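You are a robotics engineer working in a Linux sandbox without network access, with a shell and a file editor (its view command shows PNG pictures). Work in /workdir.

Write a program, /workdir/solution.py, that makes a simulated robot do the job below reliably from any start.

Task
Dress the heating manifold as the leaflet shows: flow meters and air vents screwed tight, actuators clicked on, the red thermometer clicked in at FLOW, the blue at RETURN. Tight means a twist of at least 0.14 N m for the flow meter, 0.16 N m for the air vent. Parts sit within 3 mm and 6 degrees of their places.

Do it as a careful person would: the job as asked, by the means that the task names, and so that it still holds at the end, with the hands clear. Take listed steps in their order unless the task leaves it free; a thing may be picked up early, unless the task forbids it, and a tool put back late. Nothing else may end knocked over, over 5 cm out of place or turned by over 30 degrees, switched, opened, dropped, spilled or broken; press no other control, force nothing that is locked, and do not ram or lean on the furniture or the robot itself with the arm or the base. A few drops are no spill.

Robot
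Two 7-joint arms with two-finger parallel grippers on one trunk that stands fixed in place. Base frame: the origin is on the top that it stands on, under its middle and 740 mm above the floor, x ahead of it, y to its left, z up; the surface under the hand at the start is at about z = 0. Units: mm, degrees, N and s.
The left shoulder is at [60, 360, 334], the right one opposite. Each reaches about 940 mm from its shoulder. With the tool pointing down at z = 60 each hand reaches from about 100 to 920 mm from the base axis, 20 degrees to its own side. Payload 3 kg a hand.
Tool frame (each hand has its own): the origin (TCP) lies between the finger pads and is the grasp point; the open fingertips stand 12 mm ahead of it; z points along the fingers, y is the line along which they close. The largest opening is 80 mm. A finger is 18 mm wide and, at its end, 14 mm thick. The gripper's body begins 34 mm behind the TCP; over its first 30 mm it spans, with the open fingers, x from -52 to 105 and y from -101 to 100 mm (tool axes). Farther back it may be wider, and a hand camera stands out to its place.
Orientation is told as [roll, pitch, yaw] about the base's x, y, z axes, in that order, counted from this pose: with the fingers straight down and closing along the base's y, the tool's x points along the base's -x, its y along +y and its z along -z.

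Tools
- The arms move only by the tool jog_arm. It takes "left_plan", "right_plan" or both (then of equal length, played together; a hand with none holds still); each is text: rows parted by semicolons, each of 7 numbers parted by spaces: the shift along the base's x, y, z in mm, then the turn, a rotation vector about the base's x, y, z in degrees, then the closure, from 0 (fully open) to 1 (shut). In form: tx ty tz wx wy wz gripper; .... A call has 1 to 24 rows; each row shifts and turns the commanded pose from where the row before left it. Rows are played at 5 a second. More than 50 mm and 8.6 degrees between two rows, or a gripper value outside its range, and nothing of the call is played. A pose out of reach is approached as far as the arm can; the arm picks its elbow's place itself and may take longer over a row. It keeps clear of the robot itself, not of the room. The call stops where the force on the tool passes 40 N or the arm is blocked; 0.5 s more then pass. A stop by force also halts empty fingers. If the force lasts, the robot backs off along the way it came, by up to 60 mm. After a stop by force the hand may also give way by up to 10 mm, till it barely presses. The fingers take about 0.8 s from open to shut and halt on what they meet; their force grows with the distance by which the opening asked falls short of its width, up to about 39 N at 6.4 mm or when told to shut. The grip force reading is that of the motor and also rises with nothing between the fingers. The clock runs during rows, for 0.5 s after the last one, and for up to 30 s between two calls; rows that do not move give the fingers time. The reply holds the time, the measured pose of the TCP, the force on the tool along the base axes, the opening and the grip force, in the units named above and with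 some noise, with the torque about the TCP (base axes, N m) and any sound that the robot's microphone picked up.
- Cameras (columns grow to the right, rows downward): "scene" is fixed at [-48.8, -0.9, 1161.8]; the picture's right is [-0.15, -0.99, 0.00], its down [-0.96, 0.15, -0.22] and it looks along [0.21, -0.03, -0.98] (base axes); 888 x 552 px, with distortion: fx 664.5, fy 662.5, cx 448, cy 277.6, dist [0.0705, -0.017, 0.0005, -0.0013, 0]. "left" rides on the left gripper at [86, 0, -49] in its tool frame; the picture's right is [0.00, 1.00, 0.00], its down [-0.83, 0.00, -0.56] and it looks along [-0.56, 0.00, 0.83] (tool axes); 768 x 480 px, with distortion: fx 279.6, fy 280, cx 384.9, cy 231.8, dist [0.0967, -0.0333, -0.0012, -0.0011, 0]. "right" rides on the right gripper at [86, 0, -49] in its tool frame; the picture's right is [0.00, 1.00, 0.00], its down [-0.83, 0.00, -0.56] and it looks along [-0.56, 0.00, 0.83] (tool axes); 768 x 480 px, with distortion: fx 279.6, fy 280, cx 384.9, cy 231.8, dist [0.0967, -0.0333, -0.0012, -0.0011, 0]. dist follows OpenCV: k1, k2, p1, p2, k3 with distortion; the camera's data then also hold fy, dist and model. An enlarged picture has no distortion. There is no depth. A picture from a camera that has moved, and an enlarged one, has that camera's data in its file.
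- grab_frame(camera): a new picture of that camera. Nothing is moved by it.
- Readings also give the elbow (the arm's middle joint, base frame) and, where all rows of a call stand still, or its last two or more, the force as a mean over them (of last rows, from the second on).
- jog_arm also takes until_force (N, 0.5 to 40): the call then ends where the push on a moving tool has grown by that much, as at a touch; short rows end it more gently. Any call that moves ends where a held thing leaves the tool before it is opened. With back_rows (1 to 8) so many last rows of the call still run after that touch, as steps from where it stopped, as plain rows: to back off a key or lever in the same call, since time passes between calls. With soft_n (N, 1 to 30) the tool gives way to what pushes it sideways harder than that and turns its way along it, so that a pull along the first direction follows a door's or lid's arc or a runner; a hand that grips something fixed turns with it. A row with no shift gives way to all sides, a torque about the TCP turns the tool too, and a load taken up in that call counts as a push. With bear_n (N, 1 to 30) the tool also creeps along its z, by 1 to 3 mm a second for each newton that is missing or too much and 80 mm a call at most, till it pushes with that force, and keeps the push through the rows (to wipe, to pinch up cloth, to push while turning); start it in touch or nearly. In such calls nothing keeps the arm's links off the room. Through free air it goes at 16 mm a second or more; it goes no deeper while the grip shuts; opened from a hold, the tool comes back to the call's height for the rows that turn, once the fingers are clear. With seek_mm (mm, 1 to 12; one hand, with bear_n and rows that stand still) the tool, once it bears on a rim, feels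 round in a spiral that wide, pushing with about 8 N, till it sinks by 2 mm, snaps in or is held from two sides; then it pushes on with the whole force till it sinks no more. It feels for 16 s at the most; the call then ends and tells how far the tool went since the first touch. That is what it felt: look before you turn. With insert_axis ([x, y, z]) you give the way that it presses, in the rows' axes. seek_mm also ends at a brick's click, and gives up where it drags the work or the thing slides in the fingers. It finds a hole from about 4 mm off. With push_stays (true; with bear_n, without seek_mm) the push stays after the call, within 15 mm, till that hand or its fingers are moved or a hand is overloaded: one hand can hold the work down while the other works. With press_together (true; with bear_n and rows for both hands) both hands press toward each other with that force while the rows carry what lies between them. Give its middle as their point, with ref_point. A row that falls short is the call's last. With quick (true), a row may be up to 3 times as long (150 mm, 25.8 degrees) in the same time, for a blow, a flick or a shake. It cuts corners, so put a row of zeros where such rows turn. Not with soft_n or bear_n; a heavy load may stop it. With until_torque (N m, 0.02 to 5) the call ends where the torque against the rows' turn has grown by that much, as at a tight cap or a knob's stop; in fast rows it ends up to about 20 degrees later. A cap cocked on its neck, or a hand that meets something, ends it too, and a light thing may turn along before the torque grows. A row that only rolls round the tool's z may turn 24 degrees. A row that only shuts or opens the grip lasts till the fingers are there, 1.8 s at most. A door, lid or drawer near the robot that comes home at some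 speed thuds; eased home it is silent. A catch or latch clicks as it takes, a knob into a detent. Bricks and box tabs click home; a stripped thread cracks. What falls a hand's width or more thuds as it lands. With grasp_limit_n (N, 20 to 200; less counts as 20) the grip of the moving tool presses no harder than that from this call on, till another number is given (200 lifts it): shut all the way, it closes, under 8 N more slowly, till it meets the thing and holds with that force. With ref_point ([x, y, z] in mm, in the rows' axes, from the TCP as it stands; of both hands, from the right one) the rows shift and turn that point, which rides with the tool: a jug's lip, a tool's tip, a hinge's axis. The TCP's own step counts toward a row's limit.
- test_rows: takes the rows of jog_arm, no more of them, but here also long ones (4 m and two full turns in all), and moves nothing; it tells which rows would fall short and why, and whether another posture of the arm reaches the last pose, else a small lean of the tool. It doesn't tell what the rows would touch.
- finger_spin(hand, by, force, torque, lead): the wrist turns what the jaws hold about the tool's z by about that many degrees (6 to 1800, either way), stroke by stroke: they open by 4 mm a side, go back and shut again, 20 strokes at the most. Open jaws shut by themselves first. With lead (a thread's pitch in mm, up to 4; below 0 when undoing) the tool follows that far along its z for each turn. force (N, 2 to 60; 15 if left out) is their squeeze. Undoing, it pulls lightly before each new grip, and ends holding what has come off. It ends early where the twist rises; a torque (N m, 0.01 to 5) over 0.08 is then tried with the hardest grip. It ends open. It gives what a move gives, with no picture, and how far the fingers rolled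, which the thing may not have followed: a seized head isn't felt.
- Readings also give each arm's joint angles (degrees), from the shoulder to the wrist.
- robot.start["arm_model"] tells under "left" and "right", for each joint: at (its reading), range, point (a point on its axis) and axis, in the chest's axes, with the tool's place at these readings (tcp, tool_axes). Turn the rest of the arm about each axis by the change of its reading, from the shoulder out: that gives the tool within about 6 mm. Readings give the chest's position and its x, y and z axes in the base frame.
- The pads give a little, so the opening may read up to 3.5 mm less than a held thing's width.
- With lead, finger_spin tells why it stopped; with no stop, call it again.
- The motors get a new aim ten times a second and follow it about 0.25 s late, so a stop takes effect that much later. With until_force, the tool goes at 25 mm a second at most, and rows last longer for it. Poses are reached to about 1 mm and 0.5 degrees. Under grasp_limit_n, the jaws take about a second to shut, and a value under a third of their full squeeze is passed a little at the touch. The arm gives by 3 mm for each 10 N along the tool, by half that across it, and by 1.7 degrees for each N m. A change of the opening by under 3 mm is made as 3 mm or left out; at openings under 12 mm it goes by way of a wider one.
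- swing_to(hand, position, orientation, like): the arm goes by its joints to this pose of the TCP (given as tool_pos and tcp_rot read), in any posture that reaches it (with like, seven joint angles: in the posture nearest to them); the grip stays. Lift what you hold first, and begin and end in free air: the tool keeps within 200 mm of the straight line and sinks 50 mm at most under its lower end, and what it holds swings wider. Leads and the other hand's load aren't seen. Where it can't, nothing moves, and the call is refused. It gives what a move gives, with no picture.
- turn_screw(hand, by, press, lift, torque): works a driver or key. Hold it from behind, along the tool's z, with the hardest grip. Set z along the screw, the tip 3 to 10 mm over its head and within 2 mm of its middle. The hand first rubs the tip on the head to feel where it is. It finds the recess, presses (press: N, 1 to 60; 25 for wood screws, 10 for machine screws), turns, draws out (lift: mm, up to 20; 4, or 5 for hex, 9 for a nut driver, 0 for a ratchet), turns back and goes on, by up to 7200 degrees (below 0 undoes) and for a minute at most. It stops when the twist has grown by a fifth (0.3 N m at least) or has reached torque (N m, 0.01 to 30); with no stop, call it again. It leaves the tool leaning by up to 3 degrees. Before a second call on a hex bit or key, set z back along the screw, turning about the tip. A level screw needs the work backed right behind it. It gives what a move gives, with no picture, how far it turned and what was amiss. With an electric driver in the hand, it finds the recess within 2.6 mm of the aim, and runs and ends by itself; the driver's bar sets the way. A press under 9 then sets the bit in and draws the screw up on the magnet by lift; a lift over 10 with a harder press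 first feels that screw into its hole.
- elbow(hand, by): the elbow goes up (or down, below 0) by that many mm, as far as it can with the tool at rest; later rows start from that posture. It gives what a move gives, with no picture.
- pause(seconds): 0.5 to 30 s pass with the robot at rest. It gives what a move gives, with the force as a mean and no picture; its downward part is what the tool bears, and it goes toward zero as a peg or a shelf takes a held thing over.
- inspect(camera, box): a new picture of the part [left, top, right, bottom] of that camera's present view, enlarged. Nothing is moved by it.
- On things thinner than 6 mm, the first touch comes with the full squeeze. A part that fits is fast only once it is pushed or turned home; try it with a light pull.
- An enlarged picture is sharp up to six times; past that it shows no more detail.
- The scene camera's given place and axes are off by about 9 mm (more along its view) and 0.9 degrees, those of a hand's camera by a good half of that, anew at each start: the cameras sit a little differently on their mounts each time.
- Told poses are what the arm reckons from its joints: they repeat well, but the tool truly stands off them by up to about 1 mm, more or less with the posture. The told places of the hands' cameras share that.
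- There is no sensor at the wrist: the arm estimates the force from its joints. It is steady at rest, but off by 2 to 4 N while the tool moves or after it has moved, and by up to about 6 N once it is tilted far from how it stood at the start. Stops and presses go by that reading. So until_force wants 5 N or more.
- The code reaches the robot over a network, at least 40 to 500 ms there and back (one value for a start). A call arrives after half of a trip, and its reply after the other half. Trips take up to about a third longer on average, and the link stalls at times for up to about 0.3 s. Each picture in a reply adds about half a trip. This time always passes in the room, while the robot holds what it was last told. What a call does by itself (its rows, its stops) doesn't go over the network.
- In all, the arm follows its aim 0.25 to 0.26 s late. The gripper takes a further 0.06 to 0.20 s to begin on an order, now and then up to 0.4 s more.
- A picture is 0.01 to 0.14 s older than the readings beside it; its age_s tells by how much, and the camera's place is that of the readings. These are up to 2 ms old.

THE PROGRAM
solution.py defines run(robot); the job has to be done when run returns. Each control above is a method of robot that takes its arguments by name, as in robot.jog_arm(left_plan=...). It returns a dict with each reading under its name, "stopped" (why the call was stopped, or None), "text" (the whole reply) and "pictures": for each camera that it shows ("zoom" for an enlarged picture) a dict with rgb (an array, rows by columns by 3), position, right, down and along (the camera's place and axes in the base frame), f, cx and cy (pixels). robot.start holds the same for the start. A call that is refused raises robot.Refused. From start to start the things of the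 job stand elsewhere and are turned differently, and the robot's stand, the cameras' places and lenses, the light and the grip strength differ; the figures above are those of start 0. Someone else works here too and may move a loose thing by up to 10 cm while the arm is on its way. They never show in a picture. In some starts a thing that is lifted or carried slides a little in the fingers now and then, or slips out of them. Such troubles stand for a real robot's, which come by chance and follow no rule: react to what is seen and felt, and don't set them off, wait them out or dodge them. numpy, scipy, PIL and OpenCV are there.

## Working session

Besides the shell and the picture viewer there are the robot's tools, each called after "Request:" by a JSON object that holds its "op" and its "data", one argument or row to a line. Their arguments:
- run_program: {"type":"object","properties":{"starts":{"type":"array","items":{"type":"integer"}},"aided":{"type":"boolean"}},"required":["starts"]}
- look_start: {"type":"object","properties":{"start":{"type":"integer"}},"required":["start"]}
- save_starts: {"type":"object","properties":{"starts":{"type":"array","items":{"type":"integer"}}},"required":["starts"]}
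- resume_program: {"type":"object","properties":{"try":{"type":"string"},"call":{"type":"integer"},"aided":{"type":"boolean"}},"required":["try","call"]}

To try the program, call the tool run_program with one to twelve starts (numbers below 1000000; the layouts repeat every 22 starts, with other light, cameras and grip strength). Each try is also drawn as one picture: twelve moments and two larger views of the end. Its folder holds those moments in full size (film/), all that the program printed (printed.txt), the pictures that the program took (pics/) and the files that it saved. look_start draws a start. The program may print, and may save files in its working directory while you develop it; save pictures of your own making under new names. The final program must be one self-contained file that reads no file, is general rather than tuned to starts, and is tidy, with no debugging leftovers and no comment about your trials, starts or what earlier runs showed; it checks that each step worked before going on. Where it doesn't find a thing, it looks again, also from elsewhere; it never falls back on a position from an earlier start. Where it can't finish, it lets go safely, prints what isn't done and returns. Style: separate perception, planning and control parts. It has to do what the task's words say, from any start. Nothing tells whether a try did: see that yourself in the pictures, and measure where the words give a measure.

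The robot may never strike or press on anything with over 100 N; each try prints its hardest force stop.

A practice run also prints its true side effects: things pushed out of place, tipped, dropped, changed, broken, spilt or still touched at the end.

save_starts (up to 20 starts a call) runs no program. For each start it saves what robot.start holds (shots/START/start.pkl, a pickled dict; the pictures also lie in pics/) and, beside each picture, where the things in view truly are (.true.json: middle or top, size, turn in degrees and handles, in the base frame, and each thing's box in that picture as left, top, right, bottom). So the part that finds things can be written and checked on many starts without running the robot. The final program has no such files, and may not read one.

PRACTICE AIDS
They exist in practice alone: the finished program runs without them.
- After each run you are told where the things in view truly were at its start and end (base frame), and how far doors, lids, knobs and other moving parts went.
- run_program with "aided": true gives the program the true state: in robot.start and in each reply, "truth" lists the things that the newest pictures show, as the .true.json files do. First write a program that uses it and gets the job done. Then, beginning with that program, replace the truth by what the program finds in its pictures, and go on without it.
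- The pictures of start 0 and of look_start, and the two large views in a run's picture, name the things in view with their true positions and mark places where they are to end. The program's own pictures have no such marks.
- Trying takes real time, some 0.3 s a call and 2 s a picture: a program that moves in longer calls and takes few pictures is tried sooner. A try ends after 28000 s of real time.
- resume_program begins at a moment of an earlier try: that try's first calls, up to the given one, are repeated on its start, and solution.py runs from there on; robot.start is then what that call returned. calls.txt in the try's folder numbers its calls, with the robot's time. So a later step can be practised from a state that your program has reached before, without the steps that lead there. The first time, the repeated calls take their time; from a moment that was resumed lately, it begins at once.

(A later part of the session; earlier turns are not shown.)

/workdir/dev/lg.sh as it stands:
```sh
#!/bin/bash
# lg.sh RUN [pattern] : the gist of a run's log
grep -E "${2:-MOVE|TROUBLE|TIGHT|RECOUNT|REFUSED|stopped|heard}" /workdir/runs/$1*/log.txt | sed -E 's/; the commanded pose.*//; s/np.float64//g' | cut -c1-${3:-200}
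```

Request:
{"op": "run_program", "data": {
  "starts": [89,68,70,77,79]
}}

```text
start 89: the program ran to its end; ended at 2335 s after 1095 calls; force stops 0; side effects: none; picture: runs/052_start89/film.png
truly, at the start (base frame, mm): locking collar middle [25.0, 125.0, 8.0], turned -104.0 degrees; adapter ring middle [82.0, -138.0, 6.0], turned 173.0 degrees; adapter ring middle [122.0, -250.0, 6.0], turned -98.0 degrees; locking collar middle [139.0, -134.0, 8.0], turned 20.0 degrees; locking collar middle [338.0, 180.0, 8.0], turned 162.0 degrees; adapter ring middle [379.0, -490.0, 6.0], turned -24.0 degrees; flow meter middle [294.0, 88.0, 28.0], turned -110.0 degrees; valve actuator middle [216.0, -391.0, 27.0], turned -85.0 degrees; flow meter middle [257.0, 192.0, 11.0], turned 107.0 degrees; valve actuator middle [292.0, -433.0, 27.0], turned -96.0 degrees; flow meter middle [227.0, 86.0, 11.0], turned 178.0 degrees; valve actuator middle [381.0, -388.0, 21.0], turned -18.0 degrees; flow meter middle [354.0, 107.0, 11.0], turned 92.0 degrees; valve actuator middle [503.0, -399.0, 21.0], turned 28.0 degrees; air vent middle [404.0, -194.0, 27.0], turned -75.0 degrees; red thermometer middle [415.0, -93.0, 22.0], turned -90.0 degrees
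truly, at the end (base frame, mm): locking collar middle [325.0, -215.0, 74.0], turned -113.0 degrees; adapter ring middle [235.0, -215.0, 72.0], turned 119.0 degrees; adapter ring middle [235.0, -65.0, 72.0], turned 47.0 degrees; locking collar middle [325.0, -165.0, 74.0], turned 27.0 degrees; adapter ring middle [235.0, -165.0, 72.0], turned 44.0 degrees; locking collar middle [324.0, -115.0, 74.0], turned 180.0 degrees; adapter ring middle [236.0, -115.0, 72.0], turned 6.0 degrees; flow meter middle [325.0, -65.0, 94.0], turned -158.0 degrees; valve actuator middle [235.0, -65.0, 93.0], turned 162.0 degrees; flow meter middle [325.0, -115.0, 94.0], turned -57.0 degrees; valve actuator middle [235.0, -115.0, 93.0], turned 8.0 degrees; flow meter middle [325.0, -215.0, 94.0], turned 72.0 degrees; valve actuator middle [235.0, -165.0, 93.0], turned 15.0 degrees; flow meter middle [325.0, -165.0, 94.0], turned -117.0 degrees; valve actuator middle [235.0, -215.0, 93.0], turned 20.0 degrees; air vent middle [325.0, -280.0, 93.0], turned -39.0 degrees
The manifold is dressed.
calls 1078 t 2334.6 cpu 228

start 68: the program ran to its end; ended at 2434 s after 1076 calls; force stops 0; side effects: none; picture: runs/052_start68/film.png
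truly, at the start (base frame, mm): locking collar middle [285.0, 201.0, 8.0], turned 41.0 degrees; adapter ring middle [182.0, -540.0, 6.0], turned 145.0 degrees; locking collar middle [176.0, -33.0, 8.0], turned 33.0 degrees; adapter ring middle [324.0, -466.0, 6.0], turned -85.0 degrees; locking collar middle [171.0, -163.0, 8.0], turned 88.0 degrees; adapter ring middle [158.0, -252.0, 6.0], turned 19.0 degrees; locking collar middle [117.0, 198.0, 8.0], turned 152.0 degrees; adapter ring middle [436.0, -235.0, 6.0], turned -11.0 degrees; flow meter middle [290.0, 112.0, 11.0], turned 57.0 degrees; valve actuator middle [252.0, -410.0, 21.0], turned 106.0 degrees; flow meter middle [515.0, 206.0, 11.0], turned 55.0 degrees; valve actuator middle [321.0, -590.0, 21.0], turned -18.0 degrees; flow meter middle [388.0, 115.0, 11.0], turned 127.0 degrees; valve actuator middle [546.0, -407.0, 21.0], turned -149.0 degrees; flow meter middle [400.0, 239.0, 11.0], turned 170.0 degrees; valve actuator middle [453.0, -417.0, 21.0], turned -80.0 degrees
truly, at the end (base frame, mm): locking collar middle [375.0, -66.0, 74.0], turned 64.0 degrees; locking collar middle [375.0, -115.0, 74.0], turned 51.0 degrees; locking collar middle [376.0, -165.0, 74.0], turned -81.0 degrees; locking collar middle [375.0, -215.0, 74.0], turned 139.0 degrees; flow meter middle [375.0, -65.0, 94.0], turned 4.0 degrees; valve actuator middle [285.0, -115.0, 93.0], turned -56.0 degrees; flow meter middle [375.0, -115.0, 94.0], turned -40.0 degrees; valve actuator middle [285.0, -65.0, 93.0], turned 29.0 degrees; flow meter middle [375.0, -215.0, 94.0], turned -58.0 degrees; valve actuator middle [285.0, -215.0, 93.0], turned 20.0 degrees; flow meter middle [375.0, -165.0, 94.0], turned 74.0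 degrees; valve actuator middle [285.0, -165.0, 93.0], turned 24.0 degrees; air vent middle [285.0, -280.0, 93.0], turned -154.0 degrees; red thermometer middle [375.0, 4.0, 84.0], turned -84.0 degrees; air vent middle [375.0, -280.0, 93.0], turned 105.0 degrees; blue thermometer middle [285.0, 4.0, 84.0], turned -108.0 degrees
Trying again: the flow meter slipped out of the fingers.
Trying again: the locking collar slipped out of the fingers.
Trying again: the adapter ring slipped out of the fingers.
Trying again: the actuator lies otherwise than expected.
The manifold is dressed.
calls 1073 t 2433.5 cpu 207

start 70: the program ran to its end; ended at 2051 s after 849 calls; force stops 0; side effects: none; picture: runs/052_start70/film.png
truly, at the start (base frame, mm): locking collar middle [161.0, 6.0, 8.0], turned 3.0 degrees; adapter ring middle [231.0, -421.0, 6.0], turned -19.0 degrees; locking collar middle [336.0, 186.0, 8.0], turned 21.0 degrees; adapter ring middle [463.0, -316.0, 6.0], turned -49.0 degrees; adapter ring middle [567.0, -500.0, 6.0], turned -11.0 degrees; locking collar middle [165.0, -123.0, 8.0], turned -40.0 degrees; adapter ring middle [181.0, -341.0, 6.0], turned -76.0 degrees; flow meter middle [361.0, 110.0, 28.0], turned -102.0 degrees; valve actuator middle [325.0, -392.0, 21.0], turned 142.0 degrees; valve actuator middle [290.0, -547.0, 21.0], turned 30.0 degrees; flow meter middle [498.0, 76.0, 28.0], turned -121.0 degrees; valve actuator middle [418.0, -389.0, 21.0], turned -150.0 degrees; valve actuator middle [431.0, -516.0, 21.0], turned -72.0 degrees; air vent middle [477.0, -208.0, 27.0], turned -98.0 degrees; red thermometer middle [465.0, -93.0, 22.0], turned -90.0 degrees; air vent middle [465.0, -260.0, 27.0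], turned -90.0 degrees
truly, at the end (base frame, mm): locking collar middle [375.0, -215.0, 74.0], turned -86.0 degrees; adapter ring middle [285.0, -116.0, 72.0], turned -88.0 degrees; locking collar middle [375.0, -65.0, 74.0], turned 38.0 degrees; adapter ring middle [285.0, -65.0, 72.0], turned 76.0 degrees; locking collar middle [376.0, -115.0, 74.0], turned -61.0 degrees; adapter ring middle [285.0, -165.0, 72.0], turned -119.0 degrees; locking collar middle [375.0, -165.0, 74.0], turned 150.0 degrees; adapter ring middle [181.0, -341.0, 6.0], turned -76.0 degrees; flow meter middle [375.0, -115.0, 94.0], turned -102.0 degrees; valve actuator middle [325.0, -392.0, 21.0], turned 142.0 degrees; flow meter middle [375.0, -215.0, 94.0], turned -162.0 degrees; valve actuator middle [290.0, -547.0, 21.0], turned 30.0 degrees; flow meter middle [375.0, -65.0, 94.0], turned 149.0 degrees; valve actuator middle [418.0, -389.0, 21.0], turned -150.0 degrees; flow meter middle [375.0, -165.0, 94.0], turned -50.0 degrees; valve actuator middle [431.0, -516.0, 21.0], turned -72.0 degrees
Trying again: the finger does not get into the adapter ring.
Trying again: the finger does not get into the adapter ring.
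Trying again: the finger does not get into the adapter ring.
Trying again: the finger does not get into the adapter ring.
Giving up there is no adapter ring that the arms can get at
Not done: adapter ring 4, actuator 1, actuator 2, actuator 3, actuator 4.
calls 848 t 2050.7 cpu 410

start 77: the program ran to its end; ended at 1967 s after 865 calls; force stops 2, the hardest at 40 N; side effects: none; picture: runs/052_start77/film.png
truly, at the start (base frame, mm): locking collar middle [181.0, -11.0, 8.0], turned 3.0 degrees; adapter ring middle [145.0, -176.0, 6.0], turned 153.0 degrees; locking collar middle [121.0, 207.0, 8.0], turned 51.0 degrees; adapter ring middle [216.0, -161.0, 6.0], turned -106.0 degrees; locking collar middle [177.0, 63.0, 8.0], turned -129.0 degrees; adapter ring middle [108.0, -252.0, 6.0], turned -60.0 degrees; locking collar middle [161.0, 296.0, 8.0], turned -64.0 degrees; adapter ring middle [394.0, -272.0, 6.0], turned -7.0 degrees; flow meter middle [329.0, 342.0, 11.0], turned -25.0 degrees; valve actuator middle [345.0, -192.0, 21.0], turned 117.0 degrees; flow meter middle [496.0, 338.0, 11.0], turned -146.0 degrees; valve actuator middle [359.0, -341.0, 21.0], turned 47.0 degrees; flow meter middle [451.0, 275.0, 11.0], turned -8.0 degrees; valve actuator middle [424.0, -199.0, 27.0], turned -122.0 degrees; flow meter middle [391.0, 361.0, 28.0], turned -122.0 degrees; valve actuator middle [518.0, -226.0, 21.0], turned 13.0 degrees
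truly, at the end (base frame, mm): locking collar middle [375.0, 135.0, 74.0], turned 22.0 degrees; adapter ring middle [145.0, -176.0, 6.0], turned 153.0 degrees; locking collar middle [375.0, 35.0, 74.0], turned 42.0 degrees; adapter ring middle [216.0, -161.0, 6.0], turned -106.0 degrees; locking collar middle [376.0, 85.0, 74.0], turned 89.0 degrees; adapter ring middle [108.0, -252.0, 6.0], turned -60.0 degrees; locking collar middle [161.0, 296.0, 8.0], turned -64.0 degrees; adapter ring middle [394.0, -272.0, 6.0], turned -7.0 degrees; flow meter middle [375.0, -15.0, 94.0], turned -173.0 degrees; valve actuator middle [345.0, -192.0, 21.0], turned 117.0 degrees; flow meter middle [375.0, 85.0, 94.0], turned 88.0 degrees; valve actuator middle [359.0, -341.0, 21.0], turned 47.0 degrees; flow meter middle [375.0, 35.0, 94.0], turned -52.0 degrees; valve actuator middle [424.0, -199.0, 27.0], turned -122.0 degrees; flow meter middle [375.0, 135.0, 94.0], turned -128.0 degrees; valve actuator middle [518.0, -226.0, 21.0], turned 13.0 degrees
Trying again: the right arm does not get down to its place.
Giving up there is no locking collar that the arms can get at
Not done: locking collar 4, red thermometer at FLOW, blue thermometer at RETURN, adapter ring 1, adapter ring 2, adapter ring 3, adapter ring 4, actuator 1, actuator 2, actuator 3, actuator 4.
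calls 865 t 1966.4 cpu 193

start 79: the program ran to its end; ended at 2648 s after 1126 calls; force stops 0; side effects: none; picture: runs/052_start79/film.png
truly, at the start (base frame, mm): locking collar middle [519.0, 155.0, 8.0], turned 54.0 degrees; adapter ring middle [190.0, -126.0, 6.0], turned -121.0 degrees; locking collar middle [166.0, 118.0, 8.0], turned 14.0 degrees; adapter ring middle [350.0, -395.0, 6.0], turned -12.0 degrees; locking collar middle [139.0, 29.0, 8.0], turned -14.0 degrees; adapter ring middle [183.0, -284.0, 6.0], turned -168.0 degrees; locking collar middle [326.0, 248.0, 8.0], turned -135.0 degrees; adapter ring middle [236.0, -554.0, 6.0], turned -62.0 degrees; flow meter middle [442.0, 90.0, 28.0], turned -94.0 degrees; valve actuator middle [290.0, -395.0, 27.0], turned -88.0 degrees; flow meter middle [290.0, 137.0, 11.0], turned 134.0 degrees; valve actuator middle [348.0, -497.0, 21.0], turned -158.0 degrees; flow meter middle [379.0, 132.0, 11.0], turned -95.0 degrees; valve actuator middle [582.0, -438.0, 21.0], turned 128.0 degrees; flow meter middle [446.0, 230.0, 11.0], turned -53.0 degrees; valve actuator middle [452.0, -493.0, 21.0], turned -74.0 degrees
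truly, at the end (base frame, mm): locking collar middle [375.0, -65.0, 74.0], turned 53.0 degrees; locking collar middle [374.0, -215.0, 74.0], turned 151.0 degrees; locking collar middle [374.0, -165.0, 74.0], turned -4.0 degrees; locking collar middle [374.0, -115.0, 74.0], turned -118.0 degrees; flow meter middle [375.0, -65.0, 94.0], turned -124.0 degrees; valve actuator middle [285.0, -65.0, 93.0], turned -112.0 degrees; flow meter middle [375.0, -215.0, 94.0], turned -109.0 degrees; valve actuator middle [285.0, -165.0, 93.0], turned -10.0 degrees; flow meter middle [375.0, -115.0, 94.0], turned -49.0 degrees; valve actuator middle [285.0, -215.0, 93.0], turned -6.0 degrees; flow meter middle [375.0, -165.0, 94.0], turned -53.0 degrees; valve actuator middle [285.0, -115.0, 93.0], turned 93.0 degrees; air vent middle [375.0, -280.0, 93.0], turned 8.0 degrees; red thermometer middle [375.0, 4.0, 84.0], turned -94.0 degrees; air vent middle [285.0, -280.0, 93.0], turned 139.0 degrees; blue thermometer middle [285.0, 4.0, 84.0], turned -179.0 degrees
Trying again: the blue thermometer slipped out of the fingers.
Trying again: the flow meter slipped out of the fingers.
Trying again: the flow meter slipped out of the fingers.
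Trying again: the air vent slipped out of the fingers.
Trying again: the locking collar is not where it was expected.
The manifold is dressed.
calls 1126 t 2647.4 cpu 244
```

```bash
cd /workdir; dev/lg.sh 052_start70 'MOVE adapter|TROUBLE the|RECOUNT' 200; dev/L 052_start70 50 130 220 | grep -v "swing_to . " | head -70
```

```text
[50] RECOUNT gone [] new 20 missing [] cpu 81
[50] MOVE adapter ring ^ left h9.5 t25 s0 r0 [ 231.3 -420.8    5.5] tilt 0 -> [480.  250.    5.5] cost 1.0 0.1 cpu 91
[73] MOVE adapter ring ^ left hook [ 180.9 -341.1    5.5] tilt 0 -> [ 211.2 -358.6    5.5] cost 3.6 3.0 cpu 101
[81] TROUBLE the finger does not get into the adapter ring
[82] RECOUNT gone [] new [] missing [] cpu 102
[82] MOVE adapter ring ^ left hook [ 181.4 -339.7    5.5] tilt 0 -> [ 198.9 -370.     5.5] cost 3.6 3.1 cpu 110
[88] TROUBLE the finger does not get into the adapter ring
[89] RECOUNT gone [] new [] missing [] cpu 110
[89] MOVE adapter ring ^ left hook [ 181.1 -340.     5.5] tilt 0 -> [ 198.6 -370.3    5.5] cost 3.6 3.2 cpu 118
[95] TROUBLE the finger does not get into the adapter ring
[96] RECOUNT gone [] new [] missing [] cpu 119
[96] MOVE adapter ring ^ right hook [ 181.4 -339.8    5.5] tilt 0 -> [ 211.7 -357.3    5.5] cost 5.0 4.1 cpu 127
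[107] TROUBLE the finger does not get into the adapter ring
[108] RECOUNT gone [] new [] missing [] cpu 128
[601] MOVE adapter ring 1 right h14 t0 s0 r0 [ 463.8 -315.4    5.5] tilt 0 -> [285.2 -65.2  72. ] cost 0.1 0.5 cpu 298
[623] MOVE adapter ring 2 left h14 t0 s0 r0 [480.6 250.6   5.5] tilt 0 -> [ 285.1 -115.2   72. ] cost 0.1 0.7 cpu 308
[647] MOVE adapter ring ^ right h9.5 t0 s0 r0 [ 566.9 -500.8    5.5] tilt 0 -> [380.  200.    5.5] cost 0.1 0.1 cpu 321
[671] MOVE adapter ring 3 left h14 t0 s0 r0 [380.  200.2   5.5] tilt 0 -> [ 285.1 -165.2   72. ] cost 0.1 0.7 cpu 332
[746] RECOUNT gone [] new [] missing [] cpu 354
[797] RECOUNT gone [] new [] missing [] cpu 374
[847] RECOUNT gone [] new [] missing [] cpu 394
[847] TROUBLE there is no adapter ring that the arms can get at
[50] CALIB 0.85 [2.5 0.3 1.1]
[50] CALIB 0.87 [ -5.2   0.1 -11.7]
[50] RECOUNT gone [] new 20 missing [] cpu 81
[50] MOVE adapter ring ^ left h9.5 t25 s0 r0 [ 231.3 -420.8    5.5] tilt 0 -> [480.  250.    5.5] cost 1.0 0.1 cpu 91
[52]   jog_arm l  t=86 [385.5 388.8 915.1] F [-1.4  1.6 -2.1] w 47.0 q7 -89.3 T -0.23 
[57]   jog_arm l  t=96 [ 234.6 -419.4   81.2] F [1.3 1.1 1.1] w 47.0 q7 92.8 T 0.18 
[58]   locate_resting adapter ring d=[0.1 0.7 0. ] ang=0.0 s=0.87
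[59]   jog_arm l  t=97 [ 234.9 -418.    73.9] F [-0.4  0.7  0. ] w 47.0 q7 92.5 T 0.09 
[60] * jog_arm l {'until_force': 14} t=100 [ 234.7 -418.2   16.4] F [1.2 0.6 1.7] w 47.0 q7 91.2 T 0.18 
[61] * jog_arm l {'grasp_limit_n': 200} t=102 [ 234.8 -418.3   16.5] F [1.2 0.6 1.8] w 31.4 q7 91.2 T 0.18 
[62] * jog_arm l {'until_force': 22} t=105 [ 234.9 -418.2   81.9] F [1.3 1.1 0. ] w 31.4 q7 92.7 T 0.2 
[67]   jog_arm l  t=112 [483.9 250.4  82. ] F [0.8 0.5 1.4] w 31.4 q7 7.0 T 0.23 
[68]   locate_held d=[0.5 0.7 0.5] ang=[ 0.  -0.6  0. ] s=0.80
[69]   jog_arm l  t=114 [484.1 249.2  41.5] F [1.3 0.4 1.4] w 31.4 q7 6.4 T 0.29 
[70] * jog_arm l {'until_force': 12} t=116 [484.5 249.5  16.6] F [1.5 1.8 2. ] w 31.4 q7 6.0 T 0.4 
[71]   jog_arm l  t=117 [484.4 249.4  16.5] F [1.5 1.9 2. ] w 47.4 q7 6.0 T 0.41 
[72]   jog_arm l  t=119 [484.1 249.6  81.8] F [1.  0.9 0.3] w 47.4 q7 7.2 T 0.33 
[73]   locate_resting adapter ring d=[0.6 0.6 0. ] ang=0.0 s=0.86
[73] MOVE adapter ring ^ left hook [ 180.9 -341.1    5.5] tilt 0 -> [ 211.2 -358.6    5.5] cost 3.6 3.0 cpu 101
[74]   jog_arm l  t=130 [484.1 249.6  81.6] F [0.9 0.9 0.2] w 80.0 q7 7.2 T 0.32 
[78]   jog_arm l  t=136 [ 215.6 -372.1   89.5] F [2.1 0.2 0.9] w 80.0 q7 76.4 T 0.13 
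[79]   locate_resting adapter ring d=[0.5 1.4 0. ] ang=0.0 s=0.88
[80]   jog_arm l  t=138 [ 215.1 -371.5   81.4] F [1.1 0.6 0.4] w 80.0 q7 75.8 T 0.2 
[81] * jog_arm l {'until_force': 8} t=141 [ 214.9 -372.4   37.4] F [ 0.8 -0.9  0. ] w 80.0 q7 73.4 T 0.17 stopped in row 2 (left hand): the force on the tool changed by as much as was asked
[81] TROUBLE the finger does not get into the adapter ring
[82]   jog_arm l  t=142 [ 216.1 -371.1   88.8] F [ 1.6 -0.5  0.2] w 80.0 q7 76.4 T 0.11 
[82] RECOUNT gone [] new [] missing [] cpu 102
[82] MOVE adapter ring ^ left hook [ 181.4 -339.7    5.5] tilt 0 -> [ 198.9 -370.     5.5] cost 3.6 3.1 cpu 110
[83]   jog_arm l  t=152 [ 216.1 -371.1   88.7] F [ 1.6 -0.5  0.2] w 80.0 q7 76.4 T 0.11 
[85]   jog_arm l  t=154 [ 216.1 -371.1   88.7] F [ 1.7 -0.4  0.2] w 80.0 q7 76.4 T 0.11 
[86]   locate_resting adapter ring d=[-0.3 -0.3  0. ] ang=0.0 s=0.87
[87]   jog_arm l  t=155 [ 216.1 -371.5   81.2] F [1.9 0.3 0.5] w 80.0 q7 76.0 T 0.01 
[88] * jog_arm l {'until_force': 8} t=158 [ 214.9 -372.5   36.8] F [ 1.5 -0.3  1. ] w 80.0 q7 73.8 T 0.09 stopped in row 2 (left hand): the force on the tool changed by as much as was asked
[88] TROUBLE the finger does not get into the adapter ring
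[89]   jog_arm l  t=159 [ 215.8 -371.6   88.7] F [ 0.4  0.  -0.8] w 80.0 q7 76.7 T 0.18 
[89] RECOUNT gone [] new [] missing [] cpu 110
[89] MOVE adapter ring ^ left hook [ 181.1 -340.     5.5] tilt 0 -> [ 198.6 -370.3    5.5] cost 3.6 3.2 cpu 118
[90]   jog_arm l  t=168 [ 215.8 -371.6   88.6] F [ 0.4  0.  -0.9] w 80.0 q7 76.7 T 0.18 
[92]   jog_arm l  t=170 [ 215.8 -371.6   88.6] F [ 0.3  0.1 -1. ] w 80.0 q7 76.7 T 0.18 
[93]   locate_resting adapter ring d=[0.2 0.3 0. ] ang=0.0 s=0.87
[94]   jog_arm l  t=172 [ 215.5 -371.4   81.3] F [0.6 0.6 0. ] w 80.0 q7 76.2 T 0.23 
[95] * jog_arm l {'until_force': 8} t=175 [ 215.5 -372.    37.8] F [ 0.5 -1.2  1.2] w 80.0 q7 74.1 T 0.18 stopped in row 2 (left hand): the force on the tool changed by as much as was asked
[95] TROUBLE the finger does not get into the adapter ring
[96]   jog_arm l  t=176 [ 216. -371.   89.] F [ 0.4  0.3 -0.7] w 80.0 q7 76.8 T 0.15 
[96] RECOUNT gone [] new [] missing [] cpu 119
[96] MOVE adapter ring ^ right hook [ 181.4 -339.8    5.5] tilt 0 -> [ 211.7 -357.3    5.5] cost 5.0 4.1 cpu 127
[100]   jog_arm r  t=192 [ 385.4 -331.7  915.2] F [-0.4 -2.5 -0.5] w 80.0 q7 -90.0 T 0.09 
[104]   jog_arm r  t=199 [ 207.2 -378.3   92.1] F [-0.3  2.  -0.1] w 80.0 q7 17.4 T 0.0 
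[105]   locate_resting adapter ring d=[-0.3 -1.5  0. ] ang=0.0 s=0.79
[106]   jog_arm r  t=201 [ 207.  -379.7   84.1] F [-2.4  1.6 -0.6] w 80.0 q7 19.3 T 0.18 
[107] * jog_arm r {'until_force': 8} t=204 [ 206.7 -380.5   34.4] F [-0.7 -0.8 -1.4] w 80.0 q7 30.3 T -0.27 stopped in row 2 (right hand): the force on the tool changed by as much as was asked
[107] TROUBLE the finger does not get into the adapter ring
[108]   jog_arm r  t=205 [ 206.2 -379.4   92.1] F [-2.8  1.7 -1.5] w 80.0 q7 18.4 T 0.13 
[108] RECOUNT gone [] new [] missing [] cpu 128
[108] MOVE flow meter 1 right h44 t0 s0 r0 [498.8  76.   28. ] tilt 0 -> [375.2 -65.3  94.5] cost -0.0 0.1 cpu 136
[109]   jog_arm r  t=215 [ 206.3 -379.3   92.1] F [-2.8  1.6 -1.5] w 30.2 q7 18.4 T 0.12 
[116]   jog_arm r  t=227 [498.8  75.7 108.9] F [-1.6 -0.2  0.1] w 30.2 q7 -45.8 T -0.1 
[117]   locate_resting flow meter d=[-0.8 -0.9  0. ] ang=0.0 s=0.85
[118]   jog_arm r  t=228 [497.9  75.1 101. ] F [-2.  -0.9  0.1] w 30.2 q7 -45.8 T 0.05 
[119] * jog_arm r {'until_force': 14} t=232 [497.7  75.5  43.5] F [-3.1 -1.6 -1.5] w 30.2 q7 -45.6 T 0.29 
[120] * jog_arm r {'grasp_limit_n': 200} t=233 [497.5  75.4  44.8] F [-3.4 -2.2  0.1] w 15.4 q7 -45.6 T 0.16 
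[121] * jog_arm r {'until_force': 22} t=236 [497.9  75.4 109.3] F [-2.5 -0.3 -4. ] w 15.4 q7 -45.3 T -0.13 
[124]   jog_arm r  t=241 [374.9 -65.3 168.9] F [-1.7 -0.6 -0.6] w 15.4 q7 43.3 T 0.06 
[125]   locate_held d=[-1.2 -0.9  0.9] ang=[-0.1  0.3  0. ] s=0.83
[126]   locate_guide d=[-0.3 -0.1 -0. ]
[127] * jog_arm r {'until_force': 16} t=245 [373.9 -65.  127.7] F [0.  0.  1.4] w 15.4 q7 43.4 T 0.19 
[128]   jog_arm r  t=246 [373.9 -64.9 127.8] F [0.  0.  1.4] w 15.4 q7 43.4 T 0.19 
[129] * jog_arm r {'bear_n': 8} t=249 [373.7 -65.1 115.7] F [-3.7 -3.1  8.4] w 15.4 q7 43.5 T 0.14 
[130]   jog_arm r  t=251 [373.7 -65.1 115.7] F [-1.6 -1.1  0. ] w 26.2 q7 43.5 T 0.16 
```

```bash
cd /workdir && dev/lg.sh 052_start77 'MOVE lock|TROUBLE the|RECOUNT|passed its' 260; dev/L 052_start77 50 80 260 | head -60; grep -l "hook" runs/0[34]*/log.txt; grep -h "hook" runs/0[34]*/log.txt
```

```text
[54] RECOUNT gone [] new 20 missing [] cpu 79
[54] MOVE locking collar ^ right hook [161.5 295.1   8. ] tilt 0 -> [206.5 373.1   8. ] cost 3.2 2.1 cpu 89
[66] RECOUNT gone [] new [] missing ['locking collar'] cpu 90
[530] * jog_arm r  t=1396 [285.2 -78.8 103.5] F [-1.2  0.3  0.1] w 31.4 q7 -39.4 T 0.14 stopped in row 4 (right hand): the force on the tool passed its limit at 40 N (the readings are from after the stop)
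[534] * jog_arm r  t=1403 [284.6 -79.2 103.4] F [-1.7 -1.2  1.9] w 31.4 q7 -52.8 T 0.13 stopped in row 4 (right hand): the force on the tool passed its limit at 40 N (the readings are from after the stop)
[542] MOVE locking collar 1 right h20 t0 s0 r0 [180.5 -10.7   8. ] tilt 0 -> [375.1 134.6  79.5] cost 0.5 0.5 cpu 122
[564] MOVE locking collar ^ right h12 t15 s0 r0 [176.9  63.    8. ] tilt 0 -> [ 530. -400.    8.] cost 0.4 0.1 cpu 125
[585] MOVE locking collar 2 right h20 t0 s0 r0 [ 530.1 -400.1    8. ] tilt 0 -> [375.1  84.6  79.5] cost 0.1 0.5 cpu 127
[605] MOVE locking collar ^ left h16.3 t55 s0 r0 [121.8 206.8   8. ] tilt 0 -> [480. 400.   8.] cost 0.2 0.2 cpu 129
[627] MOVE locking collar 3 left h20 t0 s0 r0 [480.4 399.9   8. ] tilt 0 -> [375.1  34.6  79.5] cost 0.1 0.5 cpu 130
[700] RECOUNT gone [] new [('locking collar', [162.0, 294.0, 8.0], 0)] missing [] cpu 135
[700] MOVE locking collar ^ right hook [162.1 294.3   8. ] tilt 0 -> [132.1 242.4   8. ] cost 2.7 2.5 cpu 146
[707] TROUBLE the right arm does not get down to its place
[708] RECOUNT gone [] new [] missing [] cpu 146
[708] MOVE locking collar ^ right hook [160.3 295.3   8. ] tilt 0 -> [205.3 373.3   8. ] cost 3.3 2.1 cpu 159
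[723] RECOUNT gone [] new [] missing ['locking collar'] cpu 160
[780] RECOUNT gone [] new [('locking collar', [162.0, 295.0, 8.0], 0)] missing [] cpu 163
[780] MOVE locking collar ^ right hook [161.6 294.9   8. ] tilt 0 -> [206.6 372.9   8. ] cost 3.2 2.1 cpu 176
[792] RECOUNT gone [] new [] missing ['locking collar'] cpu 176
[848] RECOUNT gone [] new [('locking collar', [162.0, 295.0, 8.0], 0)] missing [] cpu 179
[848] MOVE locking collar ^ right hook [162.  294.6   8. ] tilt 0 -> [207.  372.6   8. ] cost 3.2 2.1 cpu 192
[860] RECOUNT gone [] new [] missing ['locking collar'] cpu 193
[860] TROUBLE there is no locking collar that the arms can get at
[51]   swing_to r  t=65 [334.5  58.8 231.1] F [-2.2 -0.6 -0.8] w 80.1 q7 -101.1 T 0.04 
[52]   jog_arm r  t=66 [334.4  58.8 231.2] F [-2.1 -0.6 -0.9] w 80.1 q7 -101.0 T 0.05 
[54] CALIB 0.87 [  3.    7.4 -11.8]
[54] CALIB 0.88 [ 2.6 -0.   7.7]
[54] RECOUNT gone [] new 20 missing [] cpu 79
[54] MOVE locking collar ^ right hook [161.5 295.1   8. ] tilt 0 -> [206.5 373.1   8. ] cost 3.2 2.1 cpu 89
[55]   jog_arm r  t=98 [334.4  58.8 231.2] F [-2.  -0.3 -0.9] w 80.1 q7 -101.0 T 0.04 
[56]   swing_to r  t=101 [266.5 151.8 160.6] F [-0.3  0.4 -0.4] w 80.1 q7 -21.1 T 0.17 
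[57]   swing_to r  t=104 [175.  236.2 108.1] F [1.4 2.3 0.9] w 80.1 q7 45.8 T -0.06 
[58]   swing_to r  t=105 [156.7 250.   99.7] F [1.6 1.1 1.6] w 80.1 q7 58.1 T -0.02 
[59]   jog_arm r  t=106 [156.5 250.   99.9] F [1.6 1.3 1.7] w 80.1 q7 57.9 T 0.06 
[60]   locate_resting locking collar d=[-0.6  0.9  0. ] ang=0.0 s=0.99
[61]   jog_arm r  t=108 [156.1 250.9  92.2] F [2.7 1.  1.1] w 80.1 q7 57.6 T 0.02 
[62] * jog_arm r {'until_force': 8} t=114 [155.7 251.1  32.7] F [0.  2.3 2.2] w 80.1 q7 105.6 T 0.19 
[63]   jog_arm r  t=115 [155.7 251.1  32.8] F [-0.1  2.5  2.2] w 80.1 q7 105.6 T 0.18 
[64] * jog_arm r {'until_force': 20} t=116 [155.7 251.1  32.8] F [-0.3  2.2  2.3] w 80.1 q7 105.6 T 0.18 right hand out of reach, approached as far as the arm can: row 1 (row 1: the arm would meet the robot's body; short by 22.0 mm and 0.0 degrees)
[65]   jog_arm r  t=118 [156.1 250.9  99.8] F [1.2 2.5 2.5] w 80.1 q7 103.8 T 0.09 
[66]   locate_resting locking collar d=[-6.9 -5.3 -0. ] ang=0.0 s=0.00
[66] RECOUNT gone [] new [] missing ['locking collar'] cpu 90
[66] MOVE air vent ~ right h28 t90 s0 r12 [469.7 -44.3  16. ] tilt 90 -> [ 530. -400.   16.] cost 1.3 0.2 cpu 94
[67]   jog_arm r  t=124 [156.2 250.9  99.7] F [1.4 2.4 2.5] w 40.0 q7 103.8 T 0.07 
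[68]   swing_to r  t=126 [147.1 137.5 361.3] F [0.8 2.1 1.2] w 40.0 q7 113.4 T 0.02 
[69]   swing_to r  t=127 [134.4 114.5 379.7] F [0.5 1.4 0.5] w 40.0 q7 111.9 T -0.05 
[70]   swing_to r  t=129 [197.6  49.  192. ] F [0.7 0.7 1.5] w 40.0 q7 81.0 T -0.03 
[71]   swing_to r  t=131 [338.2 -78.7 172.2] F [0.7 0.6 0.2] w 40.0 q7 51.4 T -0.12 
[72]   swing_to r  t=133 [ 434.5 -293.8  382.1] F [-0.4  0.3 -0.2] w 40.0 q7 -0.4 T 0.02 
[73]   swing_to r  t=136 [445.  -84.3 378.5] F [-2.   0.5 -0.6] w 40.0 q7 -95.7 T 0.12 
[74]   swing_to r  t=138 [440.5 -67.4 379.5] F [-1.8 -1.5 -0.9] w 40.0 q7 -103.6 T 0.15 
[75]   swing_to r  t=139 [479.4 -42.2 133.2] F [-1.9 -2.1 -0.2] w 40.0 q7 -103.1 T 0.21 
[76]   swing_to r  t=141 [469.5 -45.6  85.3] F [-1.7  1.2 -2.2] w 40.0 q7 -102.1 T 0.04 
[77]   jog_arm r  t=142 [469.6 -45.5  85.5] F [-1.5  1.1 -2. ] w 40.0 q7 -102.1 T 0.05 
[78]   locate_resting air vent d=[-0.7  0.3  0. ] ang=0.4 s=0.86
[79]   jog_arm r  t=144 [468.8 -45.8  77.5] F [-2.4  0.8  1.1] w 40.0 q7 -101.9 T 0.12 
[80] * jog_arm r {'until_force': 14} t=147 [469.4 -45.7  20.5] F [-2.  -1.3 -1.2] w 40.0 q7 -101.5 T 0.11 
runs/035_start26/log.txt
runs/035_start27/log.txt
runs/035_start35/log.txt
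runs/037_start45/log.txt
runs/037_start48/log.txt
runs/037_start57/log.txt
runs/044_start55/log.txt
[50] MOVE adapter ring ^ left hook [ 181.6 -341.1    5.5] tilt 0 -> [ 259.5 -386.1    5.5] cost 3.8 1.6 cpu 59
[90] MOVE adapter ring ^ left hook [ 180.2 -339.2    5.5] tilt 0 -> [ 180.2 -399.2    5.5] cost 1.5 1.7 cpu 77
[1548] MOVE actuator ~ right hook [ 483.8 -229.2   26.5] tilt 180 -> [ 438.8 -307.1   26.5] cost 0.6 0.7 cpu 159
[1568] MOVE actuator ~ right hook [ 484.6 -228.9   26.5] tilt 180 -> [ 439.6 -306.8   26.5] cost 0.6 0.7 cpu 168
[1584] MOVE actuator ~ right hook [ 484.5 -229.1   26.5] tilt 180 -> [ 439.5 -307.    26.5] cost 0.6 0.7 cpu 177
[1600] MOVE actuator ~ right hook [ 484.5 -229.1   26.5] tilt 180 -> [ 439.5 -307.1   26.5] cost 0.6 0.7 cpu 186
[1616] MOVE actuator ~ right hook [ 484.3 -229.3   26.5] tilt 180 -> [ 439.3 -307.2   26.5] cost 0.6 0.7 cpu 195
[1632] MOVE actuator ~ right hook [ 484.4 -229.4   26.5] tilt 180 -> [ 439.4 -307.3   26.5] cost 0.6 0.7 cpu 204
[1648] MOVE actuator ~ right hook [ 484.1 -229.6   26.5] tilt 180 -> [ 439.1 -307.6   26.5] cost 0.6 0.7 cpu 213
[1664] MOVE actuator ~ right hook [ 484.4 -229.6   26.5] tilt 180 -> [ 439.4 -307.5   26.5] cost 0.6 0.7 cpu 222
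[1680] MOVE actuator ~ right hook [ 484.2 -229.9   26.5] tilt 180 -> [ 439.2 -307.8   26.5] cost 0.6 0.6 cpu 231
[1696] MOVE actuator ~ right hook [ 484.  -229.8   26.5] tilt 180 -> [ 439.  -307.8   26.5] cost 0.6 0.7 cpu 240
[1712] MOVE actuator ~ right hook [ 484.  -230.    26.5] tilt 180 -> [ 439.  -308.    26.5] cost 0.6 0.6 cpu 249
[1728] MOVE actuator ~ right hook [ 484.3 -229.7   26.5] tilt 180 -> [ 439.3 -307.6   26.5] cost 0.6 0.6 cpu 258
[1744] MOVE actuator ~ right hook [ 484.2 -229.8   26.5] tilt 180 -> [ 439.2 -307.7   26.5] cost 0.6 0.6 cpu 268
[1760] MOVE actuator ~ right hook [ 484.3 -229.8   26.5] tilt 180 -> [ 439.3 -307.7   26.5] cost 0.6 0.6 cpu 277
[1776] MOVE actuator ~ right hook [ 484.4 -229.7   26.5] tilt 180 -> [ 439.4 -307.6   26.5] cost 0.6 0.6 cpu 287
[1792] MOVE actuator ~ right hook [ 484.7 -229.8   26.5] tilt 180 -> [ 439.7 -307.7   26.5] cost 0.6 0.6 cpu 296
[1808] MOVE actuator ~ left hook [ 484.6 -229.7   26.5] tilt 180 -> [ 439.6 -307.7   26.5] cost 0.6 0.6 cpu 305
[1828] MOVE actuator ~ right hook [ 483.4 -230.    26.5] tilt 180 -> [ 438.4 -308.    26.5] cost 0.6 0.6 cpu 314
[51] MOVE adapter ring ^ left hook [ 181.5 -285.7    5.5] tilt 0 -> [ 181.5 -225.7    5.5] cost 1.2 0.8 cpu 55
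[70] MOVE adapter ring ^ left hook [ 184.3 -270.5    5.5] tilt 0 -> [ 184.3 -235.5    5.5] cost 0.8 0.8 cpu 65
[78] MOVE adapter ring ^ right hook [ 121.1 -249.4    5.5] tilt 0 -> [  43.1 -204.4    5.5] cost 4.8 3.8 cpu 86
[50] MOVE adapter ring ^ left hook [ 181.1 -341.1    5.5] tilt 0 -> [ 233.  -371.1    5.5] cost 3.3 2.0 cpu 75
[86] MOVE adapter ring ^ left hook [ 182.8 -284.5    5.5] tilt 0 -> [ 182.8 -224.5    5.5] cost 2.4 2.4 cpu 77
[51] MOVE locking collar ^ right hook [160.3 295.8   8. ] tilt 0 -> [190.3 347.8   8. ] cost 3.0 2.3 cpu 71
[70] MOVE locking collar ^ right hook [160.6 297.3   8. ] tilt 0 -> [205.6 375.3   8. ] cost 3.1 2.1 cpu 80
[89] MOVE locking collar ^ right hook [160.6 297.2   8. ] tilt 0 -> [212.6 327.2   8. ] cost 3.6 2.4 cpu 89
```

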